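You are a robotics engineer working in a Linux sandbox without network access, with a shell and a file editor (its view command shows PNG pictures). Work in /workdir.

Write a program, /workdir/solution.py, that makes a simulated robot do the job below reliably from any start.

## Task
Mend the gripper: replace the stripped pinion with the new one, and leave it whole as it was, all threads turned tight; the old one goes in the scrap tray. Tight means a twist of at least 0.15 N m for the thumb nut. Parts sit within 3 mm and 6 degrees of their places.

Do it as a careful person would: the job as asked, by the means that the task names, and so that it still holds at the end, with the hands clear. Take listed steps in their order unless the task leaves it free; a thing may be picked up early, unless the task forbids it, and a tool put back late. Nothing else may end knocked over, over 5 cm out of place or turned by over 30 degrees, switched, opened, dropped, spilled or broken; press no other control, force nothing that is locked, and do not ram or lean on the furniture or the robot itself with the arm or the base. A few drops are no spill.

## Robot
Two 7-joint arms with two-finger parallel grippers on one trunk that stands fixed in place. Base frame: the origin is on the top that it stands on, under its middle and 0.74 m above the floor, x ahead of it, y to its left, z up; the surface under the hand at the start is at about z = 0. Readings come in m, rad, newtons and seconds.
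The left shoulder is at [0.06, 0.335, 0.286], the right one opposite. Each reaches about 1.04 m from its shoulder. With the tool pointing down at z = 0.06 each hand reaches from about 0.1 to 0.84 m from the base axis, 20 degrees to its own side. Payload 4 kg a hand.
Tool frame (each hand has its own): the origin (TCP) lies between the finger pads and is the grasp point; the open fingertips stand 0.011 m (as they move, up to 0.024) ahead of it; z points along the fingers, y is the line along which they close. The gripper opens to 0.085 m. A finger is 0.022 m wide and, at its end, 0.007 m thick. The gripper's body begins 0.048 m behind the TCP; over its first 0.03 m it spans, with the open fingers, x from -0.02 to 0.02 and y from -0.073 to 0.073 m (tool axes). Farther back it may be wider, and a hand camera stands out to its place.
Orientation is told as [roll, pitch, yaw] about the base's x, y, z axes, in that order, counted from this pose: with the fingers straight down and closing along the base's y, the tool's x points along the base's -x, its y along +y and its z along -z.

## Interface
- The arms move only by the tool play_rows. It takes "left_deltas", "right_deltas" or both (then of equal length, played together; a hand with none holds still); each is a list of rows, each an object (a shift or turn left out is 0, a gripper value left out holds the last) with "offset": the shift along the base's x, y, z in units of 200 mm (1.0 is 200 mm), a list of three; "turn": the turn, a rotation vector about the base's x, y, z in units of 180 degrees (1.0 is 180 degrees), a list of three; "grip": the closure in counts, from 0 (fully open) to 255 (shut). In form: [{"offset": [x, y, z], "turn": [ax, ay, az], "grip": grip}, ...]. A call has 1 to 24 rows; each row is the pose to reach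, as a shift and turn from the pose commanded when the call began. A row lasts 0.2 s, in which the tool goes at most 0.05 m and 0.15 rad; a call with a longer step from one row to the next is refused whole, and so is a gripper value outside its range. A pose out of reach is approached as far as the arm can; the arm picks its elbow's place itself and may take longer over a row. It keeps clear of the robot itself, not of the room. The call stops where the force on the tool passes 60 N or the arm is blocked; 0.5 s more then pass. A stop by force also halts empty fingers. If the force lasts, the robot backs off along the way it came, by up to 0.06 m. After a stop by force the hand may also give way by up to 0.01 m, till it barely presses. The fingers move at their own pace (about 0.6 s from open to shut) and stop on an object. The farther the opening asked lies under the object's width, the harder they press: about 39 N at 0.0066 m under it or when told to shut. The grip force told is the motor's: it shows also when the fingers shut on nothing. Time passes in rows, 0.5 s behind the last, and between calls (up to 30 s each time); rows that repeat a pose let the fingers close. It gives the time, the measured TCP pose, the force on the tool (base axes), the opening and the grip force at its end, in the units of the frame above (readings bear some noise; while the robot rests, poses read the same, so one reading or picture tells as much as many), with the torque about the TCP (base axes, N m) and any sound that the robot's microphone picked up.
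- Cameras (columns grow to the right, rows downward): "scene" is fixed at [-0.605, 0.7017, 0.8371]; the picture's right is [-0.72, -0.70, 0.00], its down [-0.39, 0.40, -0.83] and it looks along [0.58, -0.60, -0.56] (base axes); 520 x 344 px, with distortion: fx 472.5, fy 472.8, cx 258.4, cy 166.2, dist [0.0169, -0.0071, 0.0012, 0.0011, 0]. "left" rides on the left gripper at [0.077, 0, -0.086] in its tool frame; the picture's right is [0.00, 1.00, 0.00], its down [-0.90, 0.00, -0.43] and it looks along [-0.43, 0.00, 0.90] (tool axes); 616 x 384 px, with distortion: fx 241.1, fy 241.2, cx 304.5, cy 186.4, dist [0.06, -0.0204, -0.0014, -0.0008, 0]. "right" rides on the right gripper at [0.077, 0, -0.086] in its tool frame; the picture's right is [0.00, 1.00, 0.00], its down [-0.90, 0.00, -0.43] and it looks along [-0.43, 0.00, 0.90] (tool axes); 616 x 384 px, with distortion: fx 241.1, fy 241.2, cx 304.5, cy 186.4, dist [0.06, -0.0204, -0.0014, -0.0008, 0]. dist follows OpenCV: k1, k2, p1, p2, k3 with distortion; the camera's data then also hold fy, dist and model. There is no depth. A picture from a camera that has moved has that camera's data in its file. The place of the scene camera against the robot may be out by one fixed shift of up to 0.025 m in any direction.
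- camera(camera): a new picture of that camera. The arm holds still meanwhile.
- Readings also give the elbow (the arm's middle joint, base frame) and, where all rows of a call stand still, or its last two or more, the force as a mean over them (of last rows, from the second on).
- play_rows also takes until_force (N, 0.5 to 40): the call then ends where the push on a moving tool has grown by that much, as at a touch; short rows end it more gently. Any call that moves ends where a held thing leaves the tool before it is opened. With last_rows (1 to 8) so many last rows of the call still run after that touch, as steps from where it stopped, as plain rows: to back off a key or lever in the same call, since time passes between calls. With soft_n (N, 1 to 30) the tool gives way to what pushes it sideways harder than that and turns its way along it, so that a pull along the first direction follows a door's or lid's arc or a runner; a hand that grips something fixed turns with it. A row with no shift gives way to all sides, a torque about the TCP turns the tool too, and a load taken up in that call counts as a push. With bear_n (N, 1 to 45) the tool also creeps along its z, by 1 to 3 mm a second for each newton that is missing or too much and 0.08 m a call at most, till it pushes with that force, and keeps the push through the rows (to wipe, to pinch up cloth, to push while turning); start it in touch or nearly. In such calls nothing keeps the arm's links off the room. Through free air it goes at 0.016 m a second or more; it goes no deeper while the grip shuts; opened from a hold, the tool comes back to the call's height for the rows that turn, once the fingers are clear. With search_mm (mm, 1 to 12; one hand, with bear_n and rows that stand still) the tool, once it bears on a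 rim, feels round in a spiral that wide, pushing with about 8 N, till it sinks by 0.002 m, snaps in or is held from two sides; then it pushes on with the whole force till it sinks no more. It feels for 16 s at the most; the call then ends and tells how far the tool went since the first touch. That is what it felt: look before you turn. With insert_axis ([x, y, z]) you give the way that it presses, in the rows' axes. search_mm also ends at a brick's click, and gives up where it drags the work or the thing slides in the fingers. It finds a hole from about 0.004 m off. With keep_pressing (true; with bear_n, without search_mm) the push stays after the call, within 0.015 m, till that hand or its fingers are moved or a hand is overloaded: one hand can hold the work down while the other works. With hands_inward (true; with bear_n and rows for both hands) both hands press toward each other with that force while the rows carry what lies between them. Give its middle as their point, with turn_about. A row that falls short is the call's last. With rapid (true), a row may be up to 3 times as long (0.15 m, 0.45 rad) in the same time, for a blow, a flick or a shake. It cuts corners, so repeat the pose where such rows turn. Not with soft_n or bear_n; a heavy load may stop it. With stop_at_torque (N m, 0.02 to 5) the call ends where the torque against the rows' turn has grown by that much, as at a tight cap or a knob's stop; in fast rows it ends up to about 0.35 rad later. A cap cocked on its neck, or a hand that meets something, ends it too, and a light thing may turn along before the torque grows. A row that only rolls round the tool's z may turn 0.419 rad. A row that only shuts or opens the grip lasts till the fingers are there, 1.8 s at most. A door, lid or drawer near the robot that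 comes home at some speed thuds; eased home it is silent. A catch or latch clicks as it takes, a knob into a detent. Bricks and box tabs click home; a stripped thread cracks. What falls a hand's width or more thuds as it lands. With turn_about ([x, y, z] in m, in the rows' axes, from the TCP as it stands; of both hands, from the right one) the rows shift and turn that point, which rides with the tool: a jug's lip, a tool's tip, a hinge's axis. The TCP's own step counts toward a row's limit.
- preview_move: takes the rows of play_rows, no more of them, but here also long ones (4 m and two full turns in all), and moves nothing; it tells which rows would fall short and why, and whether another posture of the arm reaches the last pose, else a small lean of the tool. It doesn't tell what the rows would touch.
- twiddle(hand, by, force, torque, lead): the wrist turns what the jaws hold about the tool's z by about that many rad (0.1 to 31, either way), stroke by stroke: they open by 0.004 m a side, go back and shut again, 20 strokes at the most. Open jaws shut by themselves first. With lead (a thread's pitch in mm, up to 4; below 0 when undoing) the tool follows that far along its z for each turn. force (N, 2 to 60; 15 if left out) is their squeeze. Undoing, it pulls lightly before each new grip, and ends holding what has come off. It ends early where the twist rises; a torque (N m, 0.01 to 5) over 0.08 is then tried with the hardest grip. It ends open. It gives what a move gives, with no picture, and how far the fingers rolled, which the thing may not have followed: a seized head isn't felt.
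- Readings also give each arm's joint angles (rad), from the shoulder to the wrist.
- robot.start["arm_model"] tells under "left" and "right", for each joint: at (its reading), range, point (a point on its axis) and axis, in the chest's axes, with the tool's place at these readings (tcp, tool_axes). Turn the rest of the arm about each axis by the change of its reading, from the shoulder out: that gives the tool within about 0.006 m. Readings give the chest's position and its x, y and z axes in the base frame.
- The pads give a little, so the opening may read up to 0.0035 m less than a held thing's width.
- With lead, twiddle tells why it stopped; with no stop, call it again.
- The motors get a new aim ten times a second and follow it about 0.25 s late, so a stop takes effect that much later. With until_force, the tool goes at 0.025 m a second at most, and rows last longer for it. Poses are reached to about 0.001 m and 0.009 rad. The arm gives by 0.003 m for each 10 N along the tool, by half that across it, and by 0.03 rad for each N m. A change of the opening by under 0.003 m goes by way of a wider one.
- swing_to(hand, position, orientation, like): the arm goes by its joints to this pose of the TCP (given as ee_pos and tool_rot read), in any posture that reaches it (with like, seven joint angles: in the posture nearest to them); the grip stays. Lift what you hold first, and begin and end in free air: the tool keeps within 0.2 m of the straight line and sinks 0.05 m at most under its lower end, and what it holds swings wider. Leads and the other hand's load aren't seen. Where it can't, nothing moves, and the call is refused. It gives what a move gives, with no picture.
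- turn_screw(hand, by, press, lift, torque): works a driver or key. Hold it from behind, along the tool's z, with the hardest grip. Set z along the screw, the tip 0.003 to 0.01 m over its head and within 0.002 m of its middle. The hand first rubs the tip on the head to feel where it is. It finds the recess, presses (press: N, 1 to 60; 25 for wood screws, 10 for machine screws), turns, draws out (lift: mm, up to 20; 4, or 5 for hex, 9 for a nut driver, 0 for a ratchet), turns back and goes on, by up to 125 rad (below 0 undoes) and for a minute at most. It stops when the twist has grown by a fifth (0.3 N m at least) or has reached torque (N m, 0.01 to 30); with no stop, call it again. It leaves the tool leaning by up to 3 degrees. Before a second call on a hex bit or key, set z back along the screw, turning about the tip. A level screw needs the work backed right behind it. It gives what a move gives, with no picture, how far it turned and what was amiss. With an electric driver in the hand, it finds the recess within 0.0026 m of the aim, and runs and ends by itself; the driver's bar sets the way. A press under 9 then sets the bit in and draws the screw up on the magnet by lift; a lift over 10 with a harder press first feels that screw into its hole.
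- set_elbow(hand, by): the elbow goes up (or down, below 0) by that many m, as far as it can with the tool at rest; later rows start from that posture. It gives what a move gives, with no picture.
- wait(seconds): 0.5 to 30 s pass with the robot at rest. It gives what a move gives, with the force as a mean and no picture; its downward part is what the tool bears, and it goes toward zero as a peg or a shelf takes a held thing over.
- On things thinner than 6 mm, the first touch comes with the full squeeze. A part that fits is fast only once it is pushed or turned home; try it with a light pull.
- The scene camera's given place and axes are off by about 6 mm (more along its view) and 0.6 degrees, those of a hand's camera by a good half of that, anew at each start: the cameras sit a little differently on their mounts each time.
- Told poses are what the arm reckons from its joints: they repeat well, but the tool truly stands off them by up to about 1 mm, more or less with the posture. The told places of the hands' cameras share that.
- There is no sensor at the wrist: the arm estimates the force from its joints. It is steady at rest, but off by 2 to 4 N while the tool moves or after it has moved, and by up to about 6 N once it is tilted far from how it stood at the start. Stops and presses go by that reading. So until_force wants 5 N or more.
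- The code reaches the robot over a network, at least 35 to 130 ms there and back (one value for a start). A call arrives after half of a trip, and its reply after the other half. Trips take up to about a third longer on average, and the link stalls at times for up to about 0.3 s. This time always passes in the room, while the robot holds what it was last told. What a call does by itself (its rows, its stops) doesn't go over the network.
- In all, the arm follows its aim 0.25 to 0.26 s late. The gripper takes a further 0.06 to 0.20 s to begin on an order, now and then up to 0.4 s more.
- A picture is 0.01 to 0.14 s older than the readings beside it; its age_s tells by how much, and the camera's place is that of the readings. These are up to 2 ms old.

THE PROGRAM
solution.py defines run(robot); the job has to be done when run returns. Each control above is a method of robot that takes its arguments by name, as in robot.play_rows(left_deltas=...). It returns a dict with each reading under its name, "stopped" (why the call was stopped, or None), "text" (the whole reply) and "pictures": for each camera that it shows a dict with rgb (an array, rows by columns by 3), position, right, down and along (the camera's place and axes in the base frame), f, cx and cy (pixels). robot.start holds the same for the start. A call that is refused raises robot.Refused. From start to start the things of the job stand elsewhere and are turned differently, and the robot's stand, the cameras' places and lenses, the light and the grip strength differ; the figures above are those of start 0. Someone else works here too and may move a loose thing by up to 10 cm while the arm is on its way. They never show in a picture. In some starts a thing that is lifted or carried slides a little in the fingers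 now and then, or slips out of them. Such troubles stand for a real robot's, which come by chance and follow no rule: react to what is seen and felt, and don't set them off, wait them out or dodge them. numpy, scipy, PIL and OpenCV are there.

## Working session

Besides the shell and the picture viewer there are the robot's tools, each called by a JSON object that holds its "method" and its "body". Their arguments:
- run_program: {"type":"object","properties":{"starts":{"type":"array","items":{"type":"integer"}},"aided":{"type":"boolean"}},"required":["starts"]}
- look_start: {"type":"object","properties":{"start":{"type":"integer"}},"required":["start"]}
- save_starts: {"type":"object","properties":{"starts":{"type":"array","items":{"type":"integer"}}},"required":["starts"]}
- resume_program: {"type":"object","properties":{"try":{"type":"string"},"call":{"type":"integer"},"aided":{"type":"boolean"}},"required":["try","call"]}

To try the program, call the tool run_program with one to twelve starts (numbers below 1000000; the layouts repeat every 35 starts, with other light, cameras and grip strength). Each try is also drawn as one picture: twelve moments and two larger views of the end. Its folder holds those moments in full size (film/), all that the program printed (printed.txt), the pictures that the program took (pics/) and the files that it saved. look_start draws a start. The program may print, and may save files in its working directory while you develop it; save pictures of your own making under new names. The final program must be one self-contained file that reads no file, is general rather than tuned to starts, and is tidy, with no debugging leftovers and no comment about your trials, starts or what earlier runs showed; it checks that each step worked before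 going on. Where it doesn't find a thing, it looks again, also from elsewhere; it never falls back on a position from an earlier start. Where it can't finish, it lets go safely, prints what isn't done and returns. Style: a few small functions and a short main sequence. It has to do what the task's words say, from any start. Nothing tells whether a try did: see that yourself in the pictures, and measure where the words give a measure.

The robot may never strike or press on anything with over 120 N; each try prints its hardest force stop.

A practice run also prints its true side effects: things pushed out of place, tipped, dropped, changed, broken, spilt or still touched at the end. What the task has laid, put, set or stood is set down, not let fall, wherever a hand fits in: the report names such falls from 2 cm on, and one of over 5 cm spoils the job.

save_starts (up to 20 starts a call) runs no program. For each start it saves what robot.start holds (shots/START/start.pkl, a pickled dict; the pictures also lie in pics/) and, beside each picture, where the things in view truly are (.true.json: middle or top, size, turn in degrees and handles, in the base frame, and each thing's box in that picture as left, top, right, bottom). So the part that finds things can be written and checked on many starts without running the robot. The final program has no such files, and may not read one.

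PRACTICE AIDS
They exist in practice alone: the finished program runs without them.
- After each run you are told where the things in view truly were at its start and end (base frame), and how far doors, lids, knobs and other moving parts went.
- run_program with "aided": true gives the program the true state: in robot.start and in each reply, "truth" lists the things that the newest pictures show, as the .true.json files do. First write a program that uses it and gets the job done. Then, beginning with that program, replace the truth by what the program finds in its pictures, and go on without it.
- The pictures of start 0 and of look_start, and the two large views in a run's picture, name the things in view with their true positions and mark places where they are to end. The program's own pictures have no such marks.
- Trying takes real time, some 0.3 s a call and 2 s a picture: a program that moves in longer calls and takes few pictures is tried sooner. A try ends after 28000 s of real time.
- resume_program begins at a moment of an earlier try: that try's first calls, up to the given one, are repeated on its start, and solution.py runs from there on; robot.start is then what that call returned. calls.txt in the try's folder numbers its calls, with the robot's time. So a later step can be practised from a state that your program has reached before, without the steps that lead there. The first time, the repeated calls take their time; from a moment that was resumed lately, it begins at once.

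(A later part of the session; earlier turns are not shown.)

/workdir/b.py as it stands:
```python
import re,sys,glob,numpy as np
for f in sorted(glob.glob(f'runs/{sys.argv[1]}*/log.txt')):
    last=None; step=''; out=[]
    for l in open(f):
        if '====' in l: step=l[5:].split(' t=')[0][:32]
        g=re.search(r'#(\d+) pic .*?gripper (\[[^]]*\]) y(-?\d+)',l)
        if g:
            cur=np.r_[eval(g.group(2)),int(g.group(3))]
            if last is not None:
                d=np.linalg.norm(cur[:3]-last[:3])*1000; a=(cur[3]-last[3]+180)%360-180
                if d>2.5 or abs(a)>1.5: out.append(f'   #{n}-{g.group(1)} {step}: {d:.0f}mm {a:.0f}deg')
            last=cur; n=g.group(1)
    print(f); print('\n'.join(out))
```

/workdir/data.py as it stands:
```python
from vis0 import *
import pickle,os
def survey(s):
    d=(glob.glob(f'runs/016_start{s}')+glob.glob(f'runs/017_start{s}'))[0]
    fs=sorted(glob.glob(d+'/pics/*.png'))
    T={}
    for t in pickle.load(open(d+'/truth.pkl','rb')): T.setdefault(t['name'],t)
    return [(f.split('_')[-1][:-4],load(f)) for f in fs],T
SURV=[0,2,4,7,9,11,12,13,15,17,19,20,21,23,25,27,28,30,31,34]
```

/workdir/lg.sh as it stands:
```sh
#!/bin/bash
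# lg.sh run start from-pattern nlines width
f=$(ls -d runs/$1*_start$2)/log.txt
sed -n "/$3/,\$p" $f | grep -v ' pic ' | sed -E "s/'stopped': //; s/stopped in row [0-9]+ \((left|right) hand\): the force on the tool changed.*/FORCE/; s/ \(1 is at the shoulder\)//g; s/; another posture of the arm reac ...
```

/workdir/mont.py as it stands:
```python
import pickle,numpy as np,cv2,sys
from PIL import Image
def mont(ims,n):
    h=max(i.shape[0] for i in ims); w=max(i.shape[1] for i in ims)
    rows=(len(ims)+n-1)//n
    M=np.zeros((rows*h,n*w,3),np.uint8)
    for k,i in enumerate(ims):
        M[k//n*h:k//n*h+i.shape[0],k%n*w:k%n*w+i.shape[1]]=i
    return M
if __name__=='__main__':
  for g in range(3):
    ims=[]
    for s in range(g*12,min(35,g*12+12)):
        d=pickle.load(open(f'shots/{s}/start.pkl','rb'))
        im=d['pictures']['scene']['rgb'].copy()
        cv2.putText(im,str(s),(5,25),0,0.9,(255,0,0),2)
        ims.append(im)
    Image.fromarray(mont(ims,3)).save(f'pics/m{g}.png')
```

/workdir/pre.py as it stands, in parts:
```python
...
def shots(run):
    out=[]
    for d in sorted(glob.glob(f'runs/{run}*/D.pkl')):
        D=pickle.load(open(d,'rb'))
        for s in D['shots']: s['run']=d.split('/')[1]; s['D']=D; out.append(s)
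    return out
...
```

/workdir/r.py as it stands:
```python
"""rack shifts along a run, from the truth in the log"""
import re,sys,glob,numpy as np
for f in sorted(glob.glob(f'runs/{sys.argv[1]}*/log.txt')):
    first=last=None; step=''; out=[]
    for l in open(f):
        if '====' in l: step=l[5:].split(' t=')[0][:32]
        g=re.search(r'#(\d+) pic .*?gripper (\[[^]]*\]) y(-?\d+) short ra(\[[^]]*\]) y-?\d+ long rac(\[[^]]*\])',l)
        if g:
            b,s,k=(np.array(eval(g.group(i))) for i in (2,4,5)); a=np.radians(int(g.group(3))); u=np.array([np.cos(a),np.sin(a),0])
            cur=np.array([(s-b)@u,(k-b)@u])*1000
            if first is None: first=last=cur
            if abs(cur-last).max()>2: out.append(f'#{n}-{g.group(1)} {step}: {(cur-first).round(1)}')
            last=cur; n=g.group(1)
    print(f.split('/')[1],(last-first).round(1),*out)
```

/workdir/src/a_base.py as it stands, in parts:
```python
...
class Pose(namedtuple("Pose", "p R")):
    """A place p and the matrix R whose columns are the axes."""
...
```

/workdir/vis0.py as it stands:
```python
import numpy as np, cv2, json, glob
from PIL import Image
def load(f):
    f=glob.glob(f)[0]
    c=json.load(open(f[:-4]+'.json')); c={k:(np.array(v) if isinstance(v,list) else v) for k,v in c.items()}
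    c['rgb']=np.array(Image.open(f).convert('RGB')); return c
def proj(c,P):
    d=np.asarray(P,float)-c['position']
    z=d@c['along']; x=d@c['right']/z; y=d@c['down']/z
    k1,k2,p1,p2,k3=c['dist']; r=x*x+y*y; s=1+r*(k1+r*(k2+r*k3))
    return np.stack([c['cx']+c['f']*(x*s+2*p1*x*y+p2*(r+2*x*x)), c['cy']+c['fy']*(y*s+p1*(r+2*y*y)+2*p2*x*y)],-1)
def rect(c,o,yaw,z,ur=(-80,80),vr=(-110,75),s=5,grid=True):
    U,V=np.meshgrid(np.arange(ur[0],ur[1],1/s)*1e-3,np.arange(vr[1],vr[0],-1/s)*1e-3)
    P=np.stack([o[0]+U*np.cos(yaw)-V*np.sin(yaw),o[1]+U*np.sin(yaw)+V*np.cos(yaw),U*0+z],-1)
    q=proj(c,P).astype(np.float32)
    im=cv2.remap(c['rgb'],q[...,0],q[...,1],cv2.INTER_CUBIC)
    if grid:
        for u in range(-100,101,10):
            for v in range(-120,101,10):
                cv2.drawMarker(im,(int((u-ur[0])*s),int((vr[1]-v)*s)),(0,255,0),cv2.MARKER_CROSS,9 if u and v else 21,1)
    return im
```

{"method": "run_program", "body": {"starts": [22,24,25,26,27,28,29,31,32,33,34,16], "aided": true}}

```text
start 22: the program ran to its end; ended at 1012 s after 574 calls; force stops 0; side effects: none; picture: runs/031_start22/film.png
truly, at the start (base frame, m): gripper body middle [0.132, -0.148, 0.025], turned -99.0 degrees; short rack finger middle [0.069, -0.157, 0.025], turned -99.0 degrees; long rack finger middle [0.094, -0.122, 0.025], turned -99.0 degrees; new pinion middle [0.279, -0.244, 0.012], turned 178.0 degrees; window cover middle [0.126, -0.147, 0.036], turned -99.0 degrees; thumb nut middle [0.13, -0.12, 0.047], turned -99.0 degrees; thumb nut middle [0.121, -0.173, 0.047], turned -99.0 degrees; stripped pinion middle [0.126, -0.147, 0.032], turned -99.0 degrees; scrap tray top [0.22, 0.179, 0.004], turned -82.0 degrees; leaflet middle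 [0.437, -0.094, 0.133], turned -82.0 degrees; hex key set middle [0.504, -0.64, 0.014], turned 115.0 degrees
truly, at the end (base frame, m): gripper body middle [0.136, -0.149, 0.025], turned -99.0 degrees; short rack finger middle [0.074, -0.158, 0.025], turned -99.0 degrees; long rack finger middle [0.099, -0.124, 0.025], turned -99.0 degrees; new pinion middle [0.13, -0.148, 0.032], turned -160.0 degrees; window cover middle [0.13, -0.148, 0.035], turned -99.0 degrees; thumb nut middle [0.134, -0.121, 0.047], turned -150.0 degrees; thumb nut middle [0.126, -0.175, 0.047], turned 171.0 degrees; stripped pinion middle [0.22, 0.18, 0.016], turned -60.0 degrees; scrap tray top [0.22, 0.179, 0.004], turned -82.0 degrees; leaflet middle [0.439, -0.098, 0.133], turned -83.0 degrees
The gripper is mended.
t 1011.5 cpu 25

start 24: the program ran to its end; ended at 979 s after 555 calls; force stops 0; side effects: none; picture: runs/031_start24/film.png
truly, at the start (base frame, m): gripper body middle [0.18, -0.16, 0.025], turned -173.0 degrees; short rack finger middle [0.153, -0.102, 0.025], turned -173.0 degrees; long rack finger middle [0.194, -0.117, 0.025], turned -173.0 degrees; new pinion middle [0.267, -0.339, 0.012], turned 111.0 degrees; window cover middle [0.179, -0.154, 0.036], turned -173.0 degrees; thumb nut middle [0.206, -0.151, 0.047], turned -173.0 degrees; thumb nut middle [0.152, -0.157, 0.047], turned -173.0 degrees; stripped pinion middle [0.179, -0.154, 0.032], turned -173.0 degrees; scrap tray top [0.147, 0.039, 0.004], turned -83.0 degrees; leaflet middle [0.428, -0.055, 0.133], turned -107.0 degrees; scrap tray middle [0.147, 0.039, 0.015], turned -83.0 degrees; hex key set middle [0.504, -0.69, 0.014], turned 115.0 degrees
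truly, at the end (base frame, m): gripper body middle [0.181, -0.163, 0.025], turned -174.0 degrees; short rack finger middle [0.155, -0.105, 0.025], turned -174.0 degrees; long rack finger middle [0.196, -0.12, 0.025], turned -174.0 degrees; new pinion middle [0.18, -0.157, 0.032], turned 6.0 degrees; window cover middle [0.181, -0.157, 0.035], turned -174.0 degrees; thumb nut middle [0.207, -0.154, 0.047], turned 11.0 degrees; thumb nut middle [0.153, -0.16, 0.047], turned -173.0 degrees; stripped pinion middle [0.146, 0.037, 0.016], turned -30.0 degrees; scrap tray top [0.147, 0.039, 0.004], turned -83.0 degrees; leaflet middle [0.428, -0.055, 0.133], turned -107.0 degrees; scrap tray middle [0.147, 0.039, 0.015], turned -83.0 degrees
The gripper is mended.
t 978.5 cpu 20

start 25: the program ran to its end; ended at 986 s after 561 calls; force stops 0; side effects: none; picture: runs/031_start25/film.png
truly, at the start (base frame, m): gripper body middle [0.175, 0.077, 0.025], turned -109.0 degrees; short rack finger middle [0.111, 0.078, 0.025], turned -109.0 degrees; long rack finger middle [0.142, 0.109, 0.025], turned -109.0 degrees; new pinion middle [-0.097, 0.12, 0.012], turned -90.0 degrees; window cover middle [0.169, 0.079, 0.036], turned -109.0 degrees; thumb nut middle [0.178, 0.104, 0.047], turned -109.0 degrees; thumb nut middle [0.16, 0.053, 0.047], turned -109.0 degrees; stripped pinion middle [0.169, 0.079, 0.032], turned -109.0 degrees; scrap tray top [0.39, 0.416, 0.004], turned -159.0 degrees; leaflet middle [0.459, 0.022, 0.133], turned -141.0 degrees; scrap tray middle [0.39, 0.416, 0.015], turned -159.0 degrees
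truly, at the end (base frame, m): gripper body middle [0.175, 0.073, 0.025], turned -111.0 degrees; short rack finger middle [0.111, 0.076, 0.025], turned -110.0 degrees; long rack finger middle [0.142, 0.104, 0.025], turned -110.0 degrees; new pinion middle [0.169, 0.075, 0.032], turned -84.0 degrees; window cover middle [0.168, 0.075, 0.035], turned -111.0 degrees; thumb nut middle [0.179, 0.1, 0.047], turned -165.0 degrees; thumb nut middle [0.159, 0.05, 0.047], turned 160.0 degrees; stripped pinion middle [0.389, 0.416, 0.016], turned -75.0 degrees; scrap tray top [0.39, 0.416, 0.004], turned -159.0 degrees; leaflet middle [0.463, 0.035, 0.133], turned -142.0 degrees
The gripper is mended.
t 985.9 cpu 24

start 26: the program ran to its end; ended at 1170 s after 668 calls; force stops 0; side effects: none; picture: runs/031_start26/film.png
truly, at the start (base frame, m): gripper body middle [0.172, -0.189, 0.025], turned -102.0 degrees; short rack finger middle [0.109, -0.195, 0.025], turned -102.0 degrees; long rack finger middle [0.136, -0.161, 0.025], turned -102.0 degrees; new pinion middle [0.227, -0.35, 0.012], turned 89.0 degrees; window cover middle [0.166, -0.188, 0.036], turned -102.0 degrees; thumb nut middle [0.172, -0.161, 0.047], turned -102.0 degrees; thumb nut middle [0.161, -0.214, 0.047], turned -102.0 degrees; stripped pinion middle [0.166, -0.188, 0.032], turned -102.0 degrees; scrap tray top [0.193, 0.205, 0.004], turned -114.0 degrees; leaflet middle [0.414, -0.191, 0.133], turned -75.0 degrees; hex key set middle [0.504, -0.64, 0.014], turned 115.0 degrees; scrap tray middle [0.193, 0.205, 0.015], turned -114.0 degrees
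truly, at the end (base frame, m): gripper body middle [0.176, -0.192, 0.025], turned -103.0 degrees; short rack finger middle [0.112, -0.198, 0.025], turned -102.0 degrees; long rack finger middle [0.139, -0.166, 0.025], turned -102.0 degrees; new pinion middle [0.169, -0.191, 0.032], turned 44.0 degrees; window cover middle [0.17, -0.191, 0.035], turned -103.0 degrees; thumb nut middle [0.175, -0.164, 0.047], turned 36.0 degrees; thumb nut middle [0.164, -0.217, 0.047], turned -134.0 degrees; stripped pinion middle [0.193, 0.205, 0.016], turned 0.0 degrees; scrap tray top [0.193, 0.205, 0.004], turned -114.0 degrees; leaflet middle [0.414, -0.191, 0.133], turned -75.0 degrees
Setback: the new pinion has slid in the fingers
The gripper is mended.
t 1170.1 cpu 27

start 27: the program ran to its end; ended at 532 s after 292 calls; force stops 0; side effects: gr pinion is still touched; picture: runs/031_start27/film.png
truly, at the start (base frame, m): gripper body middle [0.181, 0.122, 0.025], turned 150.0 degrees; short rack finger middle [0.194, 0.184, 0.025], turned 150.0 degrees; long rack finger middle [0.219, 0.148, 0.025], turned 150.0 degrees; new pinion middle [-0.042, 0.31, 0.012], turned -3.0 degrees; window cover middle [0.184, 0.127, 0.036], turned 150.0 degrees; thumb nut middle [0.208, 0.114, 0.047], turned 150.0 degrees; thumb nut middle [0.161, 0.141, 0.047], turned 150.0 degrees; stripped pinion middle [0.184, 0.127, 0.032], turned 150.0 degrees; scrap tray top [0.206, -0.074, 0.004], turned 101.0 degrees; scrap tray middle [0.206, -0.074, 0.015], turned 101.0 degrees
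truly, at the end (base frame, m): gripper body middle [0.182, 0.124, 0.025], turned 157.0 degrees; short rack finger middle [0.188, 0.187, 0.025], turned 157.0 degrees; long rack finger middle [0.216, 0.154, 0.025], turned 157.0 degrees; new pinion middle [-0.122, 0.23, 0.344], turned -3.0 degrees; window cover middle [0.252, 0.3, 0.005], turned 67.0 degrees; thumb nut middle [0.284, 0.06, 0.007], turned 1.0 degrees; thumb nut middle [0.059, 0.156, 0.007], turned 30.0 degrees; stripped pinion middle [0.205, -0.073, 0.016], turned 31.0 degrees; scrap tray top [0.206, -0.074, 0.004], turned 101.0 degrees; leaflet middle [-0.202, 0.068, 0.133], turned 92.0 degrees
Setback: swing_to was refused: it found no way there; nothing moved
Setback: swing_to was refused: it found no way there; nothing moved
Setback: swing_to was refused: it found no way there; nothing moved
Setback: swing_to was refused: it found no way there; nothing moved
Setback: swing_to was refused: it found no way there; nothing moved
Setback: swing_to was refused: it found no way there; nothing moved
Setback: swing_to was refused: it found no way there; nothing moved
Not done: fit the new pinion; put the cover back; screw the first thumb nut tight; screw the second thumb nut tight; look at the work
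t 531.1 cpu 25

start 28: the program ran to its end; ended at 1022 s after 590 calls; force stops 0; side effects: none; picture: runs/031_start28/film.png
truly, at the start (base frame, m): gripper body middle [0.16, 0.021, 0.025], turned 119.0 degrees; short rack finger middle [0.204, 0.068, 0.025], turned 119.0 degrees; long rack finger middle [0.206, 0.024, 0.025], turned 119.0 degrees; new pinion middle [0.191, 0.253, 0.012], turned -174.0 degrees; window cover middle [0.166, 0.024, 0.036], turned 119.0 degrees; thumb nut middle [0.179, 0.001, 0.047], turned 119.0 degrees; thumb nut middle [0.153, 0.048, 0.047], turned 119.0 degrees; stripped pinion middle [0.166, 0.024, 0.032], turned 119.0 degrees; scrap tray top [0.036, -0.162, 0.004], turned 100.0 degrees
truly, at the end (base frame, m): gripper body middle [0.162, 0.021, 0.025], turned 108.0 degrees; short rack finger middle [0.213, 0.058, 0.025], turned 107.0 degrees; long rack finger middle [0.207, 0.016, 0.025], turned 108.0 degrees; new pinion middle [0.168, 0.023, 0.032], turned -162.0 degrees; window cover middle [0.168, 0.024, 0.035], turned 108.0 degrees; thumb nut middle [0.176, -0.003, 0.047], turned -13.0 degrees; thumb nut middle [0.159, 0.049, 0.047], turned -20.0 degrees; stripped pinion middle [0.037, -0.162, 0.016], turned -60.0 degrees; scrap tray top [0.036, -0.162, 0.004], turned 100.0 degrees; scrap tray middle [0.036, -0.162, 0.015], turned 100.0 degrees
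Setback: the fingers missed the first thumb nut
The gripper is mended.
t 1022.0 cpu 26

start 29: the program ran to its end; ended at 1076 s after 611 calls; force stops 0; side effects: none; picture: runs/031_start29/film.png
truly, at the start (base frame, m): gripper body middle [0.198, -0.018, 0.025], turned -70.0 degrees; short rack finger middle [0.148, -0.057, 0.025], turned -70.0 degrees; long rack finger middle [0.152, -0.014, 0.025], turned -70.0 degrees; new pinion middle [0.233, -0.221, 0.012], turned 55.0 degrees; window cover middle [0.192, -0.02, 0.036], turned -70.0 degrees; thumb nut middle [0.183, 0.005, 0.047], turned -70.0 degrees; thumb nut middle [0.201, -0.045, 0.047], turned -70.0 degrees; stripped pinion middle [0.192, -0.02, 0.032], turned -70.0 degrees; scrap tray top [0.057, 0.183, 0.004], turned -124.0 degrees; leaflet middle [0.444, -0.035, 0.133], turned -95.0 degrees; calculator middle [0.483, 0.45, 0.01], turned -98.0 degrees
truly, at the end (base frame, m): gripper body middle [0.202, -0.018, 0.025], turned -70.0 degrees; short rack finger middle [0.151, -0.056, 0.025], turned -70.0 degrees; long rack finger middle [0.156, -0.014, 0.025], turned -70.0 degrees; new pinion middle [0.196, -0.02, 0.032], turned 50.0 degrees; window cover middle [0.196, -0.02, 0.035], turned 110.0 degrees; thumb nut middle [0.186, 0.005, 0.047], turned 110.0 degrees; thumb nut middle [0.205, -0.045, 0.047], turned -116.0 degrees; stripped pinion middle [0.059, 0.181, 0.016], turned -59.0 degrees; scrap tray top [0.057, 0.183, 0.004], turned -124.0 degrees; leaflet middle [0.444, -0.035, 0.133], turned -95.0 degrees; scrap tray middle [0.057, 0.183, 0.015], turned -124.0 degrees
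Setback: the cover slipped out of the fingers
The gripper is mended.
t 1075.8 cpu 28

start 31: the program ran to its end; ended at 1113 s after 626 calls; force stops 0; side effects: none; picture: runs/031_start31/film.png
truly, at the start (base frame, m): gripper body middle [0.221, 0.114, 0.025], turned 51.0 degrees; short rack finger middle [0.28, 0.091, 0.025], turned 51.0 degrees; long rack finger middle [0.241, 0.072, 0.025], turned 51.0 degrees; new pinion middle [0.012, 0.096, 0.012], turned 165.0 degrees; window cover middle [0.226, 0.109, 0.036], turned 51.0 degrees; thumb nut middle [0.209, 0.088, 0.047], turned 51.0 degrees; thumb nut middle [0.243, 0.131, 0.047], turned 51.0 degrees; stripped pinion middle [0.226, 0.109, 0.032], turned 51.0 degrees; scrap tray top [0.131, -0.108, 0.004], turned 108.0 degrees; scrap tray middle [0.131, -0.108, 0.015], turned 108.0 degrees
truly, at the end (base frame, m): gripper body middle [0.219, 0.118, 0.025], turned 53.0 degrees; short rack finger middle [0.28, 0.098, 0.025], turned 54.0 degrees; long rack finger middle [0.243, 0.079, 0.025], turned 54.0 degrees; new pinion middle [0.225, 0.114, 0.032], turned 112.0 degrees; window cover middle [0.225, 0.114, 0.035], turned 53.0 degrees; thumb nut middle [0.209, 0.093, 0.047], turned 12.0 degrees; thumb nut middle [0.241, 0.136, 0.047], turned -28.0 degrees; stripped pinion middle [0.132, -0.109, 0.016], turned 60.0 degrees; scrap tray top [0.131, -0.108, 0.004], turned 108.0 degrees; scrap tray middle [0.131, -0.108, 0.015], turned 108.0 degrees
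Setback: the fingers missed the new pinion
The gripper is mended.
t 1113.3 cpu 30

start 32: the program ran to its end; ended at 937 s after 539 calls; force stops 0; side effects: none; picture: runs/031_start32/film.png
truly, at the start (base frame, m): gripper body middle [0.344, 0.335, 0.025], turned -119.0 degrees; short rack finger middle [0.282, 0.347, 0.025], turned -119.0 degrees; long rack finger middle [0.317, 0.372, 0.025], turned -119.0 degrees; new pinion middle [0.267, 0.208, 0.012], turned 157.0 degrees; window cover middle [0.339, 0.338, 0.036], turned -119.0 degrees; thumb nut middle [0.352, 0.362, 0.047], turned -119.0 degrees; thumb nut middle [0.326, 0.315, 0.047], turned -119.0 degrees; stripped pinion middle [0.339, 0.338, 0.032], turned -119.0 degrees; scrap tray top [0.451, 0.549, 0.004], turned -129.0 degrees; leaflet middle [0.565, 0.184, 0.133], turned -141.0 degrees; scrap tray middle [0.451, 0.549, 0.015], turned -129.0 degrees
truly, at the end (base frame, m): gripper body middle [0.349, 0.333, 0.025], turned -126.0 degrees; short rack finger middle [0.289, 0.354, 0.025], turned -127.0 degrees; long rack finger middle [0.327, 0.373, 0.025], turned -127.0 degrees; new pinion middle [0.343, 0.337, 0.032], turned -66.0 degrees; window cover middle [0.343, 0.337, 0.035], turned -126.0 degrees; thumb nut middle [0.36, 0.359, 0.047], turned 109.0 degrees; thumb nut middle [0.328, 0.315, 0.047], turned 101.0 degrees; stripped pinion middle [0.452, 0.549, 0.016], turned -150.0 degrees; scrap tray top [0.451, 0.549, 0.004], turned -129.0 degrees; leaflet middle [0.565, 0.184, 0.133], turned -141.0 degrees; hex key set middle [0.186, -0.314, 0.014], turned 70.0 degrees
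The gripper is mended.
t 937.2 cpu 20

start 33: the program ran to its end; ended at 958 s after 572 calls; force stops 0; side effects: none; picture: runs/031_start33/film.png
truly, at the start (base frame, m): gripper body middle [0.316, 0.343, 0.025], turned -138.0 degrees; short rack finger middle [0.261, 0.376, 0.025], turned -138.0 degrees; long rack finger middle [0.303, 0.387, 0.025], turned -138.0 degrees; new pinion middle [0.26, 0.207, 0.012], turned -33.0 degrees; window cover middle [0.312, 0.348, 0.036], turned -138.0 degrees; thumb nut middle [0.332, 0.366, 0.047], turned -138.0 degrees; thumb nut middle [0.292, 0.33, 0.047], turned -138.0 degrees; stripped pinion middle [0.312, 0.348, 0.032], turned -138.0 degrees; scrap tray top [0.465, 0.576, 0.004], turned -105.0 degrees; scrap tray middle [0.465, 0.576, 0.015], turned -105.0 degrees; leaflet middle [0.574, 0.134, 0.133], turned -142.0 degrees
truly, at the end (base frame, m): gripper body middle [0.318, 0.344, 0.025], turned -142.0 degrees; short rack finger middle [0.266, 0.38, 0.025], turned -143.0 degrees; long rack finger middle [0.308, 0.389, 0.025], turned -143.0 degrees; new pinion middle [0.314, 0.349, 0.032], turned 7.0 degrees; window cover middle [0.313, 0.35, 0.035], turned -143.0 degrees; thumb nut middle [0.335, 0.366, 0.047], turned 49.0 degrees; thumb nut middle [0.292, 0.333, 0.047], turned 111.0 degrees; stripped pinion middle [0.466, 0.578, 0.016], turned -149.0 degrees; scrap tray top [0.465, 0.576, 0.004], turned -105.0 degrees; leaflet middle [0.574, 0.134, 0.133], turned -142.0 degrees; hex key set middle [0.186, -0.314, 0.014], turned 70.0 degrees
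The gripper is mended.
t 957.6 cpu 24

start 34: the program ran to its end; ended at 1051 s after 602 calls; force stops 0; side effects: none; picture: runs/031_start34/film.png
truly, at the start (base frame, m): gripper body middle [0.187, -0.068, 0.025], turned -148.0 degrees; short rack finger middle [0.138, -0.027, 0.025], turned -148.0 degrees; long rack finger middle [0.182, -0.022, 0.025], turned -148.0 degrees; new pinion middle [0.047, -0.097, 0.012], turned -168.0 degrees; window cover middle [0.184, -0.062, 0.036], turned -148.0 degrees; thumb nut middle [0.207, -0.048, 0.047], turned -148.0 degrees; thumb nut middle [0.161, -0.077, 0.047], turned -148.0 degrees; stripped pinion middle [0.184, -0.062, 0.032], turned -148.0 degrees; scrap tray top [0.124, 0.147, 0.004], turned -67.0 degrees; leaflet middle [0.459, 0.092, 0.133], turned -87.0 degrees; hex key set middle [0.504, -0.54, 0.014], turned 115.0 degrees
truly, at the end (base frame, m): gripper body middle [0.184, -0.068, 0.025], turned -151.0 degrees; short rack finger middle [0.138, -0.025, 0.025], turned -151.0 degrees; long rack finger middle [0.181, -0.022, 0.025], turned -151.0 degrees; new pinion middle [0.181, -0.062, 0.032], turned -121.0 degrees; window cover middle [0.181, -0.062, 0.035], turned -151.0 degrees; thumb nut middle [0.205, -0.049, 0.047], turned -130.0 degrees; thumb nut middle [0.158, -0.075, 0.047], turned 137.0 degrees; stripped pinion middle [0.123, 0.147, 0.016], turned 120.0 degrees; scrap tray top [0.124, 0.147, 0.004], turned -67.0 degrees; leaflet middle [0.459, 0.091, 0.133], turned -87.0 degrees; scrap tray middle [0.124, 0.147, 0.015], turned -67.0 degrees
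The gripper is mended.
t 1051.2 cpu 31

start 16: the program ran to its end; ended at 1033 s after 571 calls; force stops 0; side effects: none; picture: runs/031_start16/film.png
truly, at the start (base frame, m): gripper body middle [0.179, -0.07, 0.025], turned -140.0 degrees; short rack finger middle [0.125, -0.036, 0.025], turned -140.0 degrees; long rack finger middle [0.167, -0.025, 0.025], turned -140.0 degrees; new pinion middle [0.073, -0.202, 0.012], turned 112.0 degrees; window cover middle [0.175, -0.065, 0.036], turned -140.0 degrees; thumb nut middle [0.196, -0.047, 0.047], turned -140.0 degrees; thumb nut middle [0.154, -0.082, 0.047], turned -140.0 degrees; stripped pinion middle [0.175, -0.065, 0.032], turned -140.0 degrees; scrap tray top [0.245, 0.288, 0.004], turned -72.0 degrees; leaflet middle [0.449, -0.052, 0.133], turned -101.0 degrees; hex key set middle [0.504, -0.54, 0.014], turned 115.0 degrees; scrap tray middle [0.245, 0.288, 0.015], turned -72.0 degrees
truly, at the end (base frame, m): gripper body middle [0.176, -0.07, 0.025], turned -139.0 degrees; short rack finger middle [0.121, -0.037, 0.025], turned -139.0 degrees; long rack finger middle [0.163, -0.026, 0.025], turned -139.0 degrees; new pinion middle [0.172, -0.065, 0.032], turned 131.0 degrees; window cover middle [0.171, -0.065, 0.035], turned -139.0 degrees; thumb nut middle [0.192, -0.047, 0.047], turned -140.0 degrees; thumb nut middle [0.151, -0.083, 0.047], turned -155.0 degrees; stripped pinion middle [0.244, 0.29, 0.016], turned 119.0 degrees; scrap tray top [0.245, 0.288, 0.004], turned -72.0 degrees; leaflet middle [0.449, -0.052, 0.133], turned -101.0 degrees
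The gripper is mended.
t 1032.9 cpu 27
```

```bash
cd /workdir; python3 b.py 031 | paste -s -d' ' | sed 's/runs\//\n/g' | cut -c1-330; python3 r.py 031 | cut -c1-200; ./lg.sh 031 27 '==== fit the new' 32 200; ./lg.sh 031 28 'SETBACK' 3 200;  grep -B9 -m1 SETBACK runs/031_start28/log.txt | sed -E 's/, /,/g; s/0\././g' | cut -c1-220
```

```text
031_start16/log.txt    #336-406 screw the first thumb nut tight: 3mm -2deg 
031_start22/log.txt  
031_start24/log.txt    #310-380 screw the first thumb nut tight: 0mm -2deg 
031_start25/log.txt    #333-403 screw the first thumb nut tight: 0mm -4deg 
031_start26/log.txt  
031_start27/log.txt    #121-203 take off the second thumb nut: 4mm 6deg 
031_start28/log.txt    #355-425 SETBACK the fingers missed the f: 4mm -9deg    #482-552 screw the second thumb nut tight: 1mm -3deg 
031_start29/log.txt  
031_start31/log.txt  
031_start32/log.txt    #23-105 take off the first thumb nut: 2mm 2deg    #424-494 screw the second thumb nut tight: 4mm -10deg 
031_start33/log.txt    #330-400 screw the first thumb nut tight: 1mm -2deg    #457-527 screw the second thumb nut tight: 1mm -3deg 
031_start34/log.txt    #351-421 screw the first thumb nut tight: 1mm -2deg    #487-557 screw the second thumb nut tight: 1mm -2deg
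031_start16 [0.3 0.7]
031_start22 [-0.2  0.8]
031_start24 [ 0.1 -0.3]
031_start25 [0.2 2.4]
031_start26 [1.3 2.9]
031_start27 [-0.6  0.3]
031_start28 [-0.3  1. ]
031_start29 [-1.3  0. ]
031_start31 [1.5 3.4]
031_start32 [-1.3 -0.2]
031_start33 [ 0. -0.]
031_start34 [-0.4  0.5]
==== fit the new pinion t=476.3 cpu=14 fitter=right
  #250 t48.8 r  p[.2161,.1186,.1157] r[.003,.0,-.403] w.03 g0 F[-1.2,-.5,1.3] Mz.07 q7 1.731 
     spot gripper [.1851 .1303 .    ] -> [.185  .1304 .    ] 157.0
  #252 t484.4 r  p[.2159,.1183,.1156] r[.005,.0,-.405] w.04 g0 F[-1.5,-.2,.7] Mz.08 q7 1.73 
  preview short ["row 3 (row 3: the arm would meet the robot's body; short by .028 m and .559 rad AP)"]
  #259 t487.8 r  p[.2155,.1175,.3706] r[.007,.0,-.405] w.04 g0 F[-1.3,.9,1.7] Mz.01 q7 1.627 
  #260 t493.3 swing r  p[.1097,-.1934,.4202] r[.002,-.002,-1.908] w.04 g0 F[1.0,-.2,1.1] Mz-.04 q7 .017 
  #261 t495.7 swing r  p[.1259,.0466,.3905] r[.103,.271,-2.1] w.04 g0 F[-.8,-.3,1.0] Mz-.11 q7 -.579 
  REFUSED swing_to it found no way there; nothing moved
==== SETBACK swing_to was refused: it found no way there; nothing moved t=495.7 cpu=18 fitter=right
  #262 t498.4 swing r  p[.1085,-.1939,.4204] r[.0,.003,-1.906] w.04 g0 F[-.2,.5,.5] Mz-.1 q7 .01 
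  #263 t503.2 swing r  p[.2155,.1181,.3695] r[.0,.0,-.405] w.04 g0 F[-.5,-.1,.7] Mz.0 q7 1.316 
  #265 t505.4 r  p[.2154,.1174,.1146] r[-.002,.0,-.396] w.04 g0 F[-.9,.4,1.0] Mz-.03 q7 1.178 
     spot gripper [.185  .1304 .    ] -> [.185  .1305 .    ] 157.0
  #267 t508.7 r  p[.2157,.1173,.1146] r[-.002,.0,-.396] w.04 g0 F[-1.1,-.2,1.1] Mz-.01 q7 1.18 
  #269 t511.9 r  p[-.0637,.2708,.1077] r[.0,-.501,1.047] w.04 g0 F[.1,-.9,1.0] Mz.05 q7 1.391 
     spot new pinion [-.0419  .3088  .    ] -> [-.042   .3104  .    ] -2.7
  #271 t513.2 r  p[-.057,.2877,.0779] r[.002,-.503,1.001] w.04 g0 F[.6,-.8,.4] Mz.1 q7 1.349 
     spot new pinion [-.042   .3104  .    ] -> [-.042   .3102  .    ] -3.3
  #273 t514.6 r  p[-.0525,.2939,.0651] r[.002,-.499,.984] w.04 g0 F[-.1,-.7,1.6] Mz.01 q7 1.339 
  #274 t516.6 r {'until_force': 6} p[-.0451,.3061,.0379] r[.0,-.499,.984] w.04 g0 F[-.6,-1.0,2.7] Mz-.08 q7 1.326 
  #275 t517.7 r  p[-.0451,.3061,.0378] r[.002,-.499,.993] w.0181 g35 F[1.1,-.6,2.3] Mz-.04 q7 1.33 
  #276 t519.0 r  p[-.0448,.306,.098] r[.001,-.499,.991] w.0181 g35 F[.0,-.6,.3] Mz-.06 q7 1.449 
  preview short ['row 2,3 (row 2: the arm would meet the other arm; short by .018 m and .593 rad AP)']
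  #280 t523.5 r  p[-.1253,.2253,.3702] r[.0,-.499,.993] w.0181 g35 F[-.3,-.4,-.1] Mz.0 q7 1.548 
  REFUSED swing_to it found no way there; nothing moved
==== SETBACK swing_to was refused: it found no way there; nothing moved t=523.5 cpu=21 fitter=right
  #281 t524.4 r  p[-.1252,.2256,.3699] r[.0,-.499,.993] w.0181 g35 F[-.2,-.3,.6] Mz.0 q7 1.548 
  REFUSED swing_to it found no way there; nothing moved
==== SETBACK swing_to was refused: it found no way there; nothing moved t=524.4 cpu=22 fitter=right
  #282 t526.1 r  p[-.1252,.2256,.37] r[.0,-.499,.993] w.0181 g34 F[-.3,-.2,.4] Mz-.01 q7 1.548 
  REFUSED swing_to it found no way there; nothing moved
==== SETBACK the fingers missed the first thumb nut t=593.0 cpu=22 fitter=right
  #334 t594.2 r  p[.2622,-.0681,.0293] r[.0,-.002,-1.072] w.008 g0 F[.0,.1,1.4] Mz-.02 q7 1.091 
  #335 t595.4 r  p[.262,-.0686,.0902] r[.002,-.001,-1.072] w.008 g0 F[.4,-.3,.0] Mz-.07 q7 1.1 
  #327 t587.4 play_ r  p[.2674,-.0691,.109] r[-.002,.002,-1.072] w.0424 g0 F[.7,-1.0,.5] Mz-.05 q7 1.122 
  #328 pic right gripper [.16,.02,.025] y120 short ra[.203,.067,.025] y120 long rac[.206,.023,.025] y120 new pini[.166,.023,.032] y-149 window c[.165,.023,.036] y120 thumb nu[.268,-.067,.007] y13 thumb nu[.22,.155,.007] 
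     spot first thumb nut [ .268 -.068  .   ] -> [ .2671 -.0677  .    ] -61.4
  #329 t588.5 play_ r  p[.2671,-.0676,.0739] r[-.002,-.002,-1.072] w.0424 g0 F[-.2,-.7,.3] Mz-.13 q7 1.119 
  #330 pic right gripper [.16,.02,.025] y120 short ra[.203,.067,.025] y120 long rac[.206,.023,.025] y120 new pini[.166,.023,.032] y-149 window c[.165,.023,.036] y120 thumb nu[.254,-.069,.007] y13 thumb nu[.22,.155,.007] 
     spot first thumb nut [ .2671 -.0677  .    ] -> [ .2622 -.0686  .    ] -61.4
  #331 t589.6 play_ r  p[.262,-.0681,.0593] r[.0,-.002,-1.072] w.0424 g0 F[-.2,.3,1.2] Mz-.21 q7 1.103 
  #332 t591.4 play_ r {'until_force': 6} p[.2618,-.0683,.0289] r[.0,-.002,-1.072] w.0424 g0 F[.1,.3,1.4] Mz-.03 q7 1.091 
  #333 t593.0 play_ r  p[.2622,-.0681,.0293] r[.0,-.002,-1.072] w.0 g26 F[.1,.3,1.5] Mz-.04 q7 1.091 
==== SETBACK the fingers missed the first thumb nut t=593.0 cpu=22 fitter=right
```

```bash
cd /workdir && cat > t.py <<'E'
from pre import *
for run in ('031_start22','031_start25','031_start34'):
    last=None
    for s in shots(run):
        T=[t for t in s['truth'] or [] if t['name']=='leaflet']
        if T:
            c=(T[0].get('centre'),T[0].get('yaw'))
            if c!=last: print(run,'after',last and n,'at',s['n'],s['step'],c)
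            last=c; n=s['n']
    L=Pose(*s['D']['leaflet']); print('  model',L.p*1000,np.degrees(L.yaw))
E
python3 t.py; grep -B12 -m1 SETBACK runs/031_start29/log.txt | grep -v ' pic ' | sed -E 's/, /,/g; s/0\././g' | cut -c1-170 | tail -5; grep -A5 -m1 SETBACK runs/031_start29/log.txt | grep ' pic ' | cut -c1-400; grep 'in hand' runs/031_start26/log.txt
```

```text
031_start22 after None at 1 look over the table ([0.437, -0.094, 0.133], -82.0)
031_start22 after 218 at 231 put the old pinion in the scrap tray ([0.439, -0.098, 0.133], -83.0)
  model [438.18 -89.63   0.  ] -82.02796964107671
031_start25 after None at 1 look over the table ([0.459, 0.022, 0.133], -141.0)
031_start25 after 453 at 523 screw the second thumb nut tight ([0.461, 0.028, 0.133], -142.0)
031_start25 after 527 at 560 look at the work ([0.463, 0.035, 0.133], -142.0)
  model [456.83  15.1    0.  ] -141.90996191881754
031_start34 after None at 1 look over the table ([0.459, 0.092, 0.133], -87.0)
031_start34 after 235 at 254 put the old pinion in the scrap tray ([0.459, 0.091, 0.133], -87.0)
  model [461.36 100.31   0.  ] -86.79334749208353
  #305 t574.4 play_ l  p[.1089,-.1641,.0527] r[.002,-.002,.361] w.0621 g0 F[.5,.6,3.5] Mz.24 q7 .962 
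  #306 t576.3 play_ l {'until_force': 6} p[.1086,-.1644,.023] r[.002,-.002,.361] w.0621 g0 F[-.2,-.6,4.1] Mz.07 q7 .941 
  #307 t577.8 play_ l  p[.1087,-.1645,.0233] r[.0,-.002,.361] w.0456 g32 F[.4,-1.0,3.3] Mz.08 q7 .939 
  #308 t579.7 play_ l  p[.1086,-.1645,.0834] r[-.003,.0,.361] w.0 g23 F[.4,-.6,1.4] Mz.11 q7 .976 {'stopped': 'stopped in row 3 (left hand): the held thing left the tool;
==== SETBACK the cover slipped out of the fingers t=579.7 cpu=22 fitter=left
  #313 pic left gripper [0.199, -0.018, 0.025] y-69 short ra[0.15, -0.058, 0.025] y-69 long rac[0.154, -0.015, 0.025] y-69 new pini[0.194, -0.021, 0.032] y51 window c[0.109, -0.164, 0.005] y-159 thumb nu[0.252, 0.076, 0.007] y142 thumb nu[0.203, -0.147, 0.007] y172 stripped[0.059, 0.181, 0.016] y-59 scrap tr[0.057, 0.183, 0.015] y-124
     in hand [-1.1 -0.2  0. ] -0.21
     in hand [ 0.2  0.2 -0. ] 0.02
     in hand [-0.6  0.2  0. ] 0.00
     in hand [-0.1 -0.2 -0. ] 0.00
```

View /workdir/runs/031_start25/film.png

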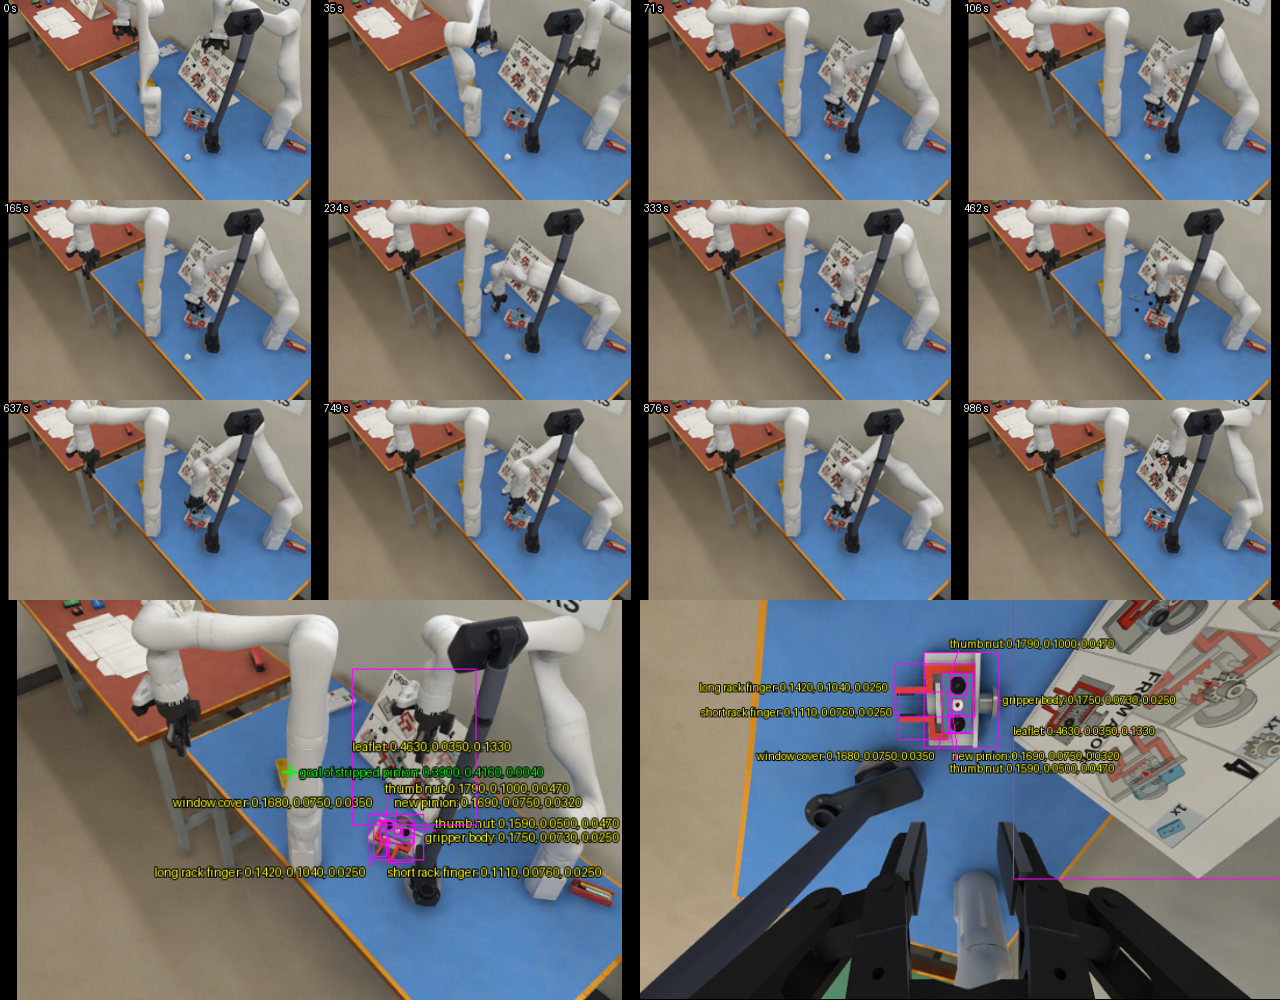

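```bash
cd /workdir && grep -E '#(44[89]|45[0-9]|46[0-2]|52[0-9]|53[0-9]|55[0-9]|560) ' runs/031_start25/log.txt | grep -v ' pic ' | sed -E 's/, /,/g; s/0\././g; s/play_ //' | cut -c1-150;  grep -E '#(21[89]|22[0-9]|23[01]) ' runs/031_start22/log.txt | grep -v ' pic ' | sed -E 's/, /,/g; s/0\././g; s/play_ //' | cut -c1-150
```

```text
  #448 t774.5 r {'until_force': 6} p[.2838,.1252,.0301] r[.002,.0,-2.41] w.0423 g0 F[1.2,.3,1.1] Mz.02 q7 -1.269 
  #449 t775.7 r  p[.2837,.1252,.0299] r[.002,-.002,-2.41] w.0241 g38 F[1.7,.4,1.1] Mz.03 q7 -1.269 
  #450 t776.9 r  p[.2828,.125,.0901] r[.0,-.002,-2.41] w.0241 g38 F[.8,2.5,1.1] Mz-.14 q7 -1.223 
  #452 t78.1 r  p[.159,.0504,.0897] r[-.002,.0,-.855] w.0241 g39 F[1.3,2.0,2.2] Mz-.1 q7 -.18 
  #454 t782.0 r {'until_force': 5} p[.1583,.0516,.0754] r[.002,.002,-.857] w.0241 g39 F[1.3,-.5,3.3] Mz.12 q7 -.201 {'stopped': "stopped in row 4 (rig
  #455 t782.8 r  p[.1583,.0515,.0754] r[.002,.002,-.857] w.0241 g38 F[1.3,2.7,1.9] Mz.11 q7 -.199 
  #456 t783.6 r  p[.159,.0504,.0754] r[.002,.002,-.857] w.0241 g39 F[-.3,3.1,1.4] Mz.11 q7 -.197 
  #457 t784.4 r  p[.159,.0503,.0754] r[.0,.002,-.857] w.0241 g38 F[-.3,3.0,1.4] Mz.09 q7 -.197 
  #458 t789.8 r  p[.1601,.0492,.0752] r[-.003,-.003,2.625] w.0241 g39 F[2.3,-.5,2.3] Mz-.03 q7 -2.765 
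  #459 t79.7 r  p[.16,.0492,.0751] r[-.003,-.003,2.625] w.0367 g0 F[1.5,-.2,2.3] Mz-.07 q7 -2.765 
  #460 t794.0 r  p[.1596,.0496,.0755] r[-.004,.002,-.855] w.0367 g0 F[.1,.3,1.5] Mz-.02 q7 -.195 
  #461 t794.8 r  p[.1596,.0496,.0753] r[-.003,.002,-.859] w.0367 g0 F[.4,.6,1.8] Mz.01 q7 -.199 
  #462 t795.8 r  p[.1591,.0504,.0754] r[-.003,.002,-.859] w.0235 g39 F[.3,.9,2.5] Mz.01 q7 -.199 
  #520 t933.2 r  p[.1566,.0497,.1091] r[-.012,.002,2.62] w.0364 g0 F[1.0,-.2,.9] Mz-.32 q7 -2.964 
  #522 t936.7 r  p[.1569,.0452,.1146] r[.002,-.005,-1.936] w.0364 g0 F[1.2,.9,1.2] Mz.03 q7 -1.328 
  #524 t937.9 r  p[.1573,.0452,.1147] r[.002,-.005,-1.939] w.0364 g0 F[1.0,.8,1.5] Mz.01 q7 -1.33 
  #526 t938.7 r  p[.1583,.0498,.0987] r[.002,-.005,-1.948] w.0364 g0 F[2.4,1.1,2.2] Mz-.05 q7 -1.335 
  #528 t94.7 r {'until_force': 6} p[.1579,.0499,.069] r[.002,-.004,-1.948] w.0364 g0 F[1.1,.5,1.9] Mz-.05 q7 -1.353 
  #529 t941.9 r  p[.1581,.0499,.0697] r[.0,.001,-1.398] w.0364 g0 F[1.8,1.7,1.7] Mz-.18 q7 -.826 {'the right upper arm leant on something,up to 18 N':
  #530 t942.6 r  p[.1586,.05,.0695] r[.002,.001,-1.398] w.0364 g0 F[1.0,1.9,1.9] Mz-.19 q7 -.826 
  #531 t943.8 r  p[.1586,.05,.0696] r[.0,.001,-1.398] w.0235 g39 F[.9,2.2,1.7] Mz-.13 q7 -.824 
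  #532 t949.0 r {'bear_n': np.float64(11.839999999999998),'stop_at_torque': .3} p[.1586,.0501,.0693] r[-.004,.002,-2.494] w.0232 g39 F[2.1,-.2,1.6] Mz
  #533 t95.6 r  p[.1586,.0502,.0693] r[-.002,.002,-2.494] w.0364 g0 F[2.6,.0,1.3] Mz-.03 q7 -1.878 
  #534 t951.4 r  p[.1583,.0499,.075] r[-.002,.002,-2.496] w.0364 g0 F[1.5,.1,-.3] Mz-.14 q7 -1.874 
  #536 t953.2 r  p[.1584,.0495,.0753] r[-.002,.002,-1.391] w.0364 g0 F[-.4,.5,1.9] Mz-.03 q7 -.806 
  #537 t954.0 r  p[.1585,.0499,.069] r[-.002,.002,-1.395] w.0364 g0 F[.1,.2,2.0] Mz.11 q7 -.812 
  #538 t955.7 r  p[.1585,.0498,.0689] r[.005,.001,-1.396] w.0235 g39 F[.1,2.0,1.4] Mz.03 q7 -.819 
  #539 t962.9 r {'bear_n': np.float64(11.839999999999998),'stop_at_torque': .3} p[.1586,.05,.0676] r[.005,.003,-2.243] w.0235 g39 F[3.0,.0,2.0] Mz-.18
  #550 t974.1 r  p[.1589,.0504,.0796] r[.003,-.002,-1.393] w.0367 g0 F[.2,1.2,.2] Mz-.08 q7 -.799 
  #551 t974.9 r  p[.1577,.0495,.0692] r[.003,-.003,-1.395] w.0367 g0 F[.0,.4,2.0] Mz.09 q7 -.806 
  #552 t976.1 r  p[.1584,.0494,.0697] r[.003,-.002,-1.395] w.0241 g39 F[3.3,1.1,2.3] Mz-.04 q7 -.806 
  #553 t979.4 r {'bear_n': np.float64(11.680000000000001),'stop_at_torque': .3} p[.1587,.0504,.0683] r[.003,.0,-1.677] w.0232 g39 F[.6,.9,1.3] Mz-.2 q
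  #554 t98.4 r  p[.1586,.0504,.0683] r[.003,.002,-1.677] w.0364 g0 F[.2,.4,1.1] Mz-.08 q7 -1.077 
  #555 t981.2 r  p[.1581,.0501,.0787] r[.003,.002,-1.677] w.0364 g0 F[.9,1.1,.8] Mz-.21 q7 -1.072 
  #557 t982.3 r  p[.1582,.05,.1109] r[.003,.002,-1.677] w.0364 g0 F[.6,.1,.3] Mz-.17 q7 -1.054 
  #559 t983.5 r  p[.1562,.0442,.115] r[.005,.002,-1.941] w.0364 g0 F[.7,.7,1.4] Mz-.28 q7 -1.314 
  #219 t446.6 l  p[.1269,-.1472,.0843] r[-.002,.002,1.434] w.0516 g0 F[-.5,-1.8,2.4] Mz.08 q7 -.731 
  #220 t448.6 l {'until_force': 6} p[.1276,-.1473,.055] r[-.004,.002,1.434] w.052 g0 F[-.1,-.7,2.1] Mz.02 q7 -.744 
  #221 t45.1 l  p[.1271,-.1476,.056] r[-.002,.004,1.438] w.0456 g36 F[-1.2,-.4,5.0] Mz.03 q7 -.747 
  #222 t451.6 l  p[.1279,-.1474,.0829] r[.002,.0,1.44] w.0456 g36 F[-.4,-1.2,.7] Mz-.03 q7 -.733 
  #224 t453.8 l  p[.2526,-.1,.083] r[.002,.0,.92] w.0456 g36 F[-1.4,-.7,1.5] Mz.02 q7 .026 
  #225 t454.6 l  p[.2516,-.0999,.0531] r[.0,.0,.911] w.0456 g36 F[-1.3,-1.0,1.9] Mz.05 q7 .023 
  #226 t456.9 l {'until_force': 6} p[.2588,-.1017,.0269] r[-.021,-.005,.914] w.0456 g36 F[-1.7,-1.9,1.2] Mz-.02 q7 .019 {'stopped': "stopped in row 7 
  #227 t458.1 l  p[.2575,-.1025,.027] r[-.019,-.002,.909] w.0576 g0 F[-1.0,-.3,.6] Mz.0 q7 .023 {'the left upper arm leant on something,up to 15 N': '
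  #228 t459.2 l  p[.2545,-.1012,.0855] r[-.016,.0,.908] w.0576 g0 F[-.3,-1.2,.2] Mz.02 q7 .033 {'the left upper arm leant on something,up to 8 N': ''}
  #230 t46.9 l  p[.1322,-.115,.1145] r[-.005,-.004,1.44] w.0576 g0 F[-.4,-.6,.7] Mz-.06 q7 -.771 
```

```bash
cd /workdir && grep -o "#[0-9]* .*leant on[^']*" runs/*/log.txt | sed -E "s/ t[0-9.]+ / /; s/ r\[.*\{'/ /; s/play_//" | cut -c1-170; grep -oh "{'[^']*': '" runs/02[4-9]*/log.txt runs/03*/log.txt | sed -E 's/[0-9]+/N/g' | sort | uniq -c | sort -rn | head -20; sed -n '520,524p' runs/031_start25/calls.txt | cut -c1-300; ls runs/031_start25
```

```text
runs/029_start15/log.txt:#112  l {'until_force': 6} p[0.2382, 0.0103, 0.0315] stopped': "stopped in row 7 (left hand): the force on the tool changed by as much as was ask
runs/029_start15/log.txt:#113  l  p[0.2371, 0.0107, 0.0318] the left upper arm leant on something, up to 18 N
runs/029_start15/log.txt:#114  l  p[0.2355, 0.0123, 0.0899] the left upper arm leant on something, up to 16 N
runs/031_start22/log.txt:#226  l {'until_force': 6} p[0.2588, -0.1017, 0.0269] stopped': "stopped in row 7 (left hand): the force on the tool changed by as much as was as
runs/031_start22/log.txt:#227  l  p[0.2575, -0.1025, 0.027] the left upper arm leant on something, up to 15 N
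runs/031_start22/log.txt:#228  l  p[0.2545, -0.1012, 0.0855] the left upper arm leant on something, up to 8 N
runs/031_start25/log.txt:#510  r  p[0.1602, 0.0502, 0.0716] the right upper arm leant on something, up to 9 N
runs/031_start25/log.txt:#511  r  p[0.1595, 0.0503, 0.0711] the right upper arm leant on something, up to 9 N
runs/031_start25/log.txt:#512  r  p[0.159, 0.0499, 0.0707] the right upper arm leant on something, up to 9 N
runs/031_start25/log.txt:#513  r  p[0.1588, 0.0505, 0.0702] the right upper arm leant on something, up to 6 N
runs/031_start25/log.txt:#515  r  p[0.1607, 0.051, 0.0716] the right upper arm leant on something, up to 18 N
runs/031_start25/log.txt:#516  r  p[0.1592, 0.0502, 0.0699] the right upper arm leant on something, up to 20 N
runs/031_start25/log.txt:#517  r  p[0.1585, 0.0507, 0.0695] the right upper arm leant on something, up to 18 N
runs/031_start25/log.txt:#518  r  p[0.1587, 0.0499, 0.0689] the right upper arm leant on something, up to 12 N
runs/031_start25/log.txt:#529  r  p[0.1581, 0.0499, 0.0697] the right upper arm leant on something, up to 18 N
    431 {'stopped': '
    368 {'hardest press of base, trunk or arm so far': '
      9 {'the right upper arm leant on something, up to N N': '
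      7 {'left hand out of reach, approached as far as the arm can': '
      6 {'right hand out of reach, approached as far as the arm can': '
      4 {'the left upper arm leant on something, up to N N': '
520 933.2 s play_rows
521 933.3 s preview_move
522 936.7 s play_rows
523 936.8 s camera
524 937.9 s play_rows
D.pkl
calls.txt
film
film.png
log.txt
pics
printed.txt
solution.py
```

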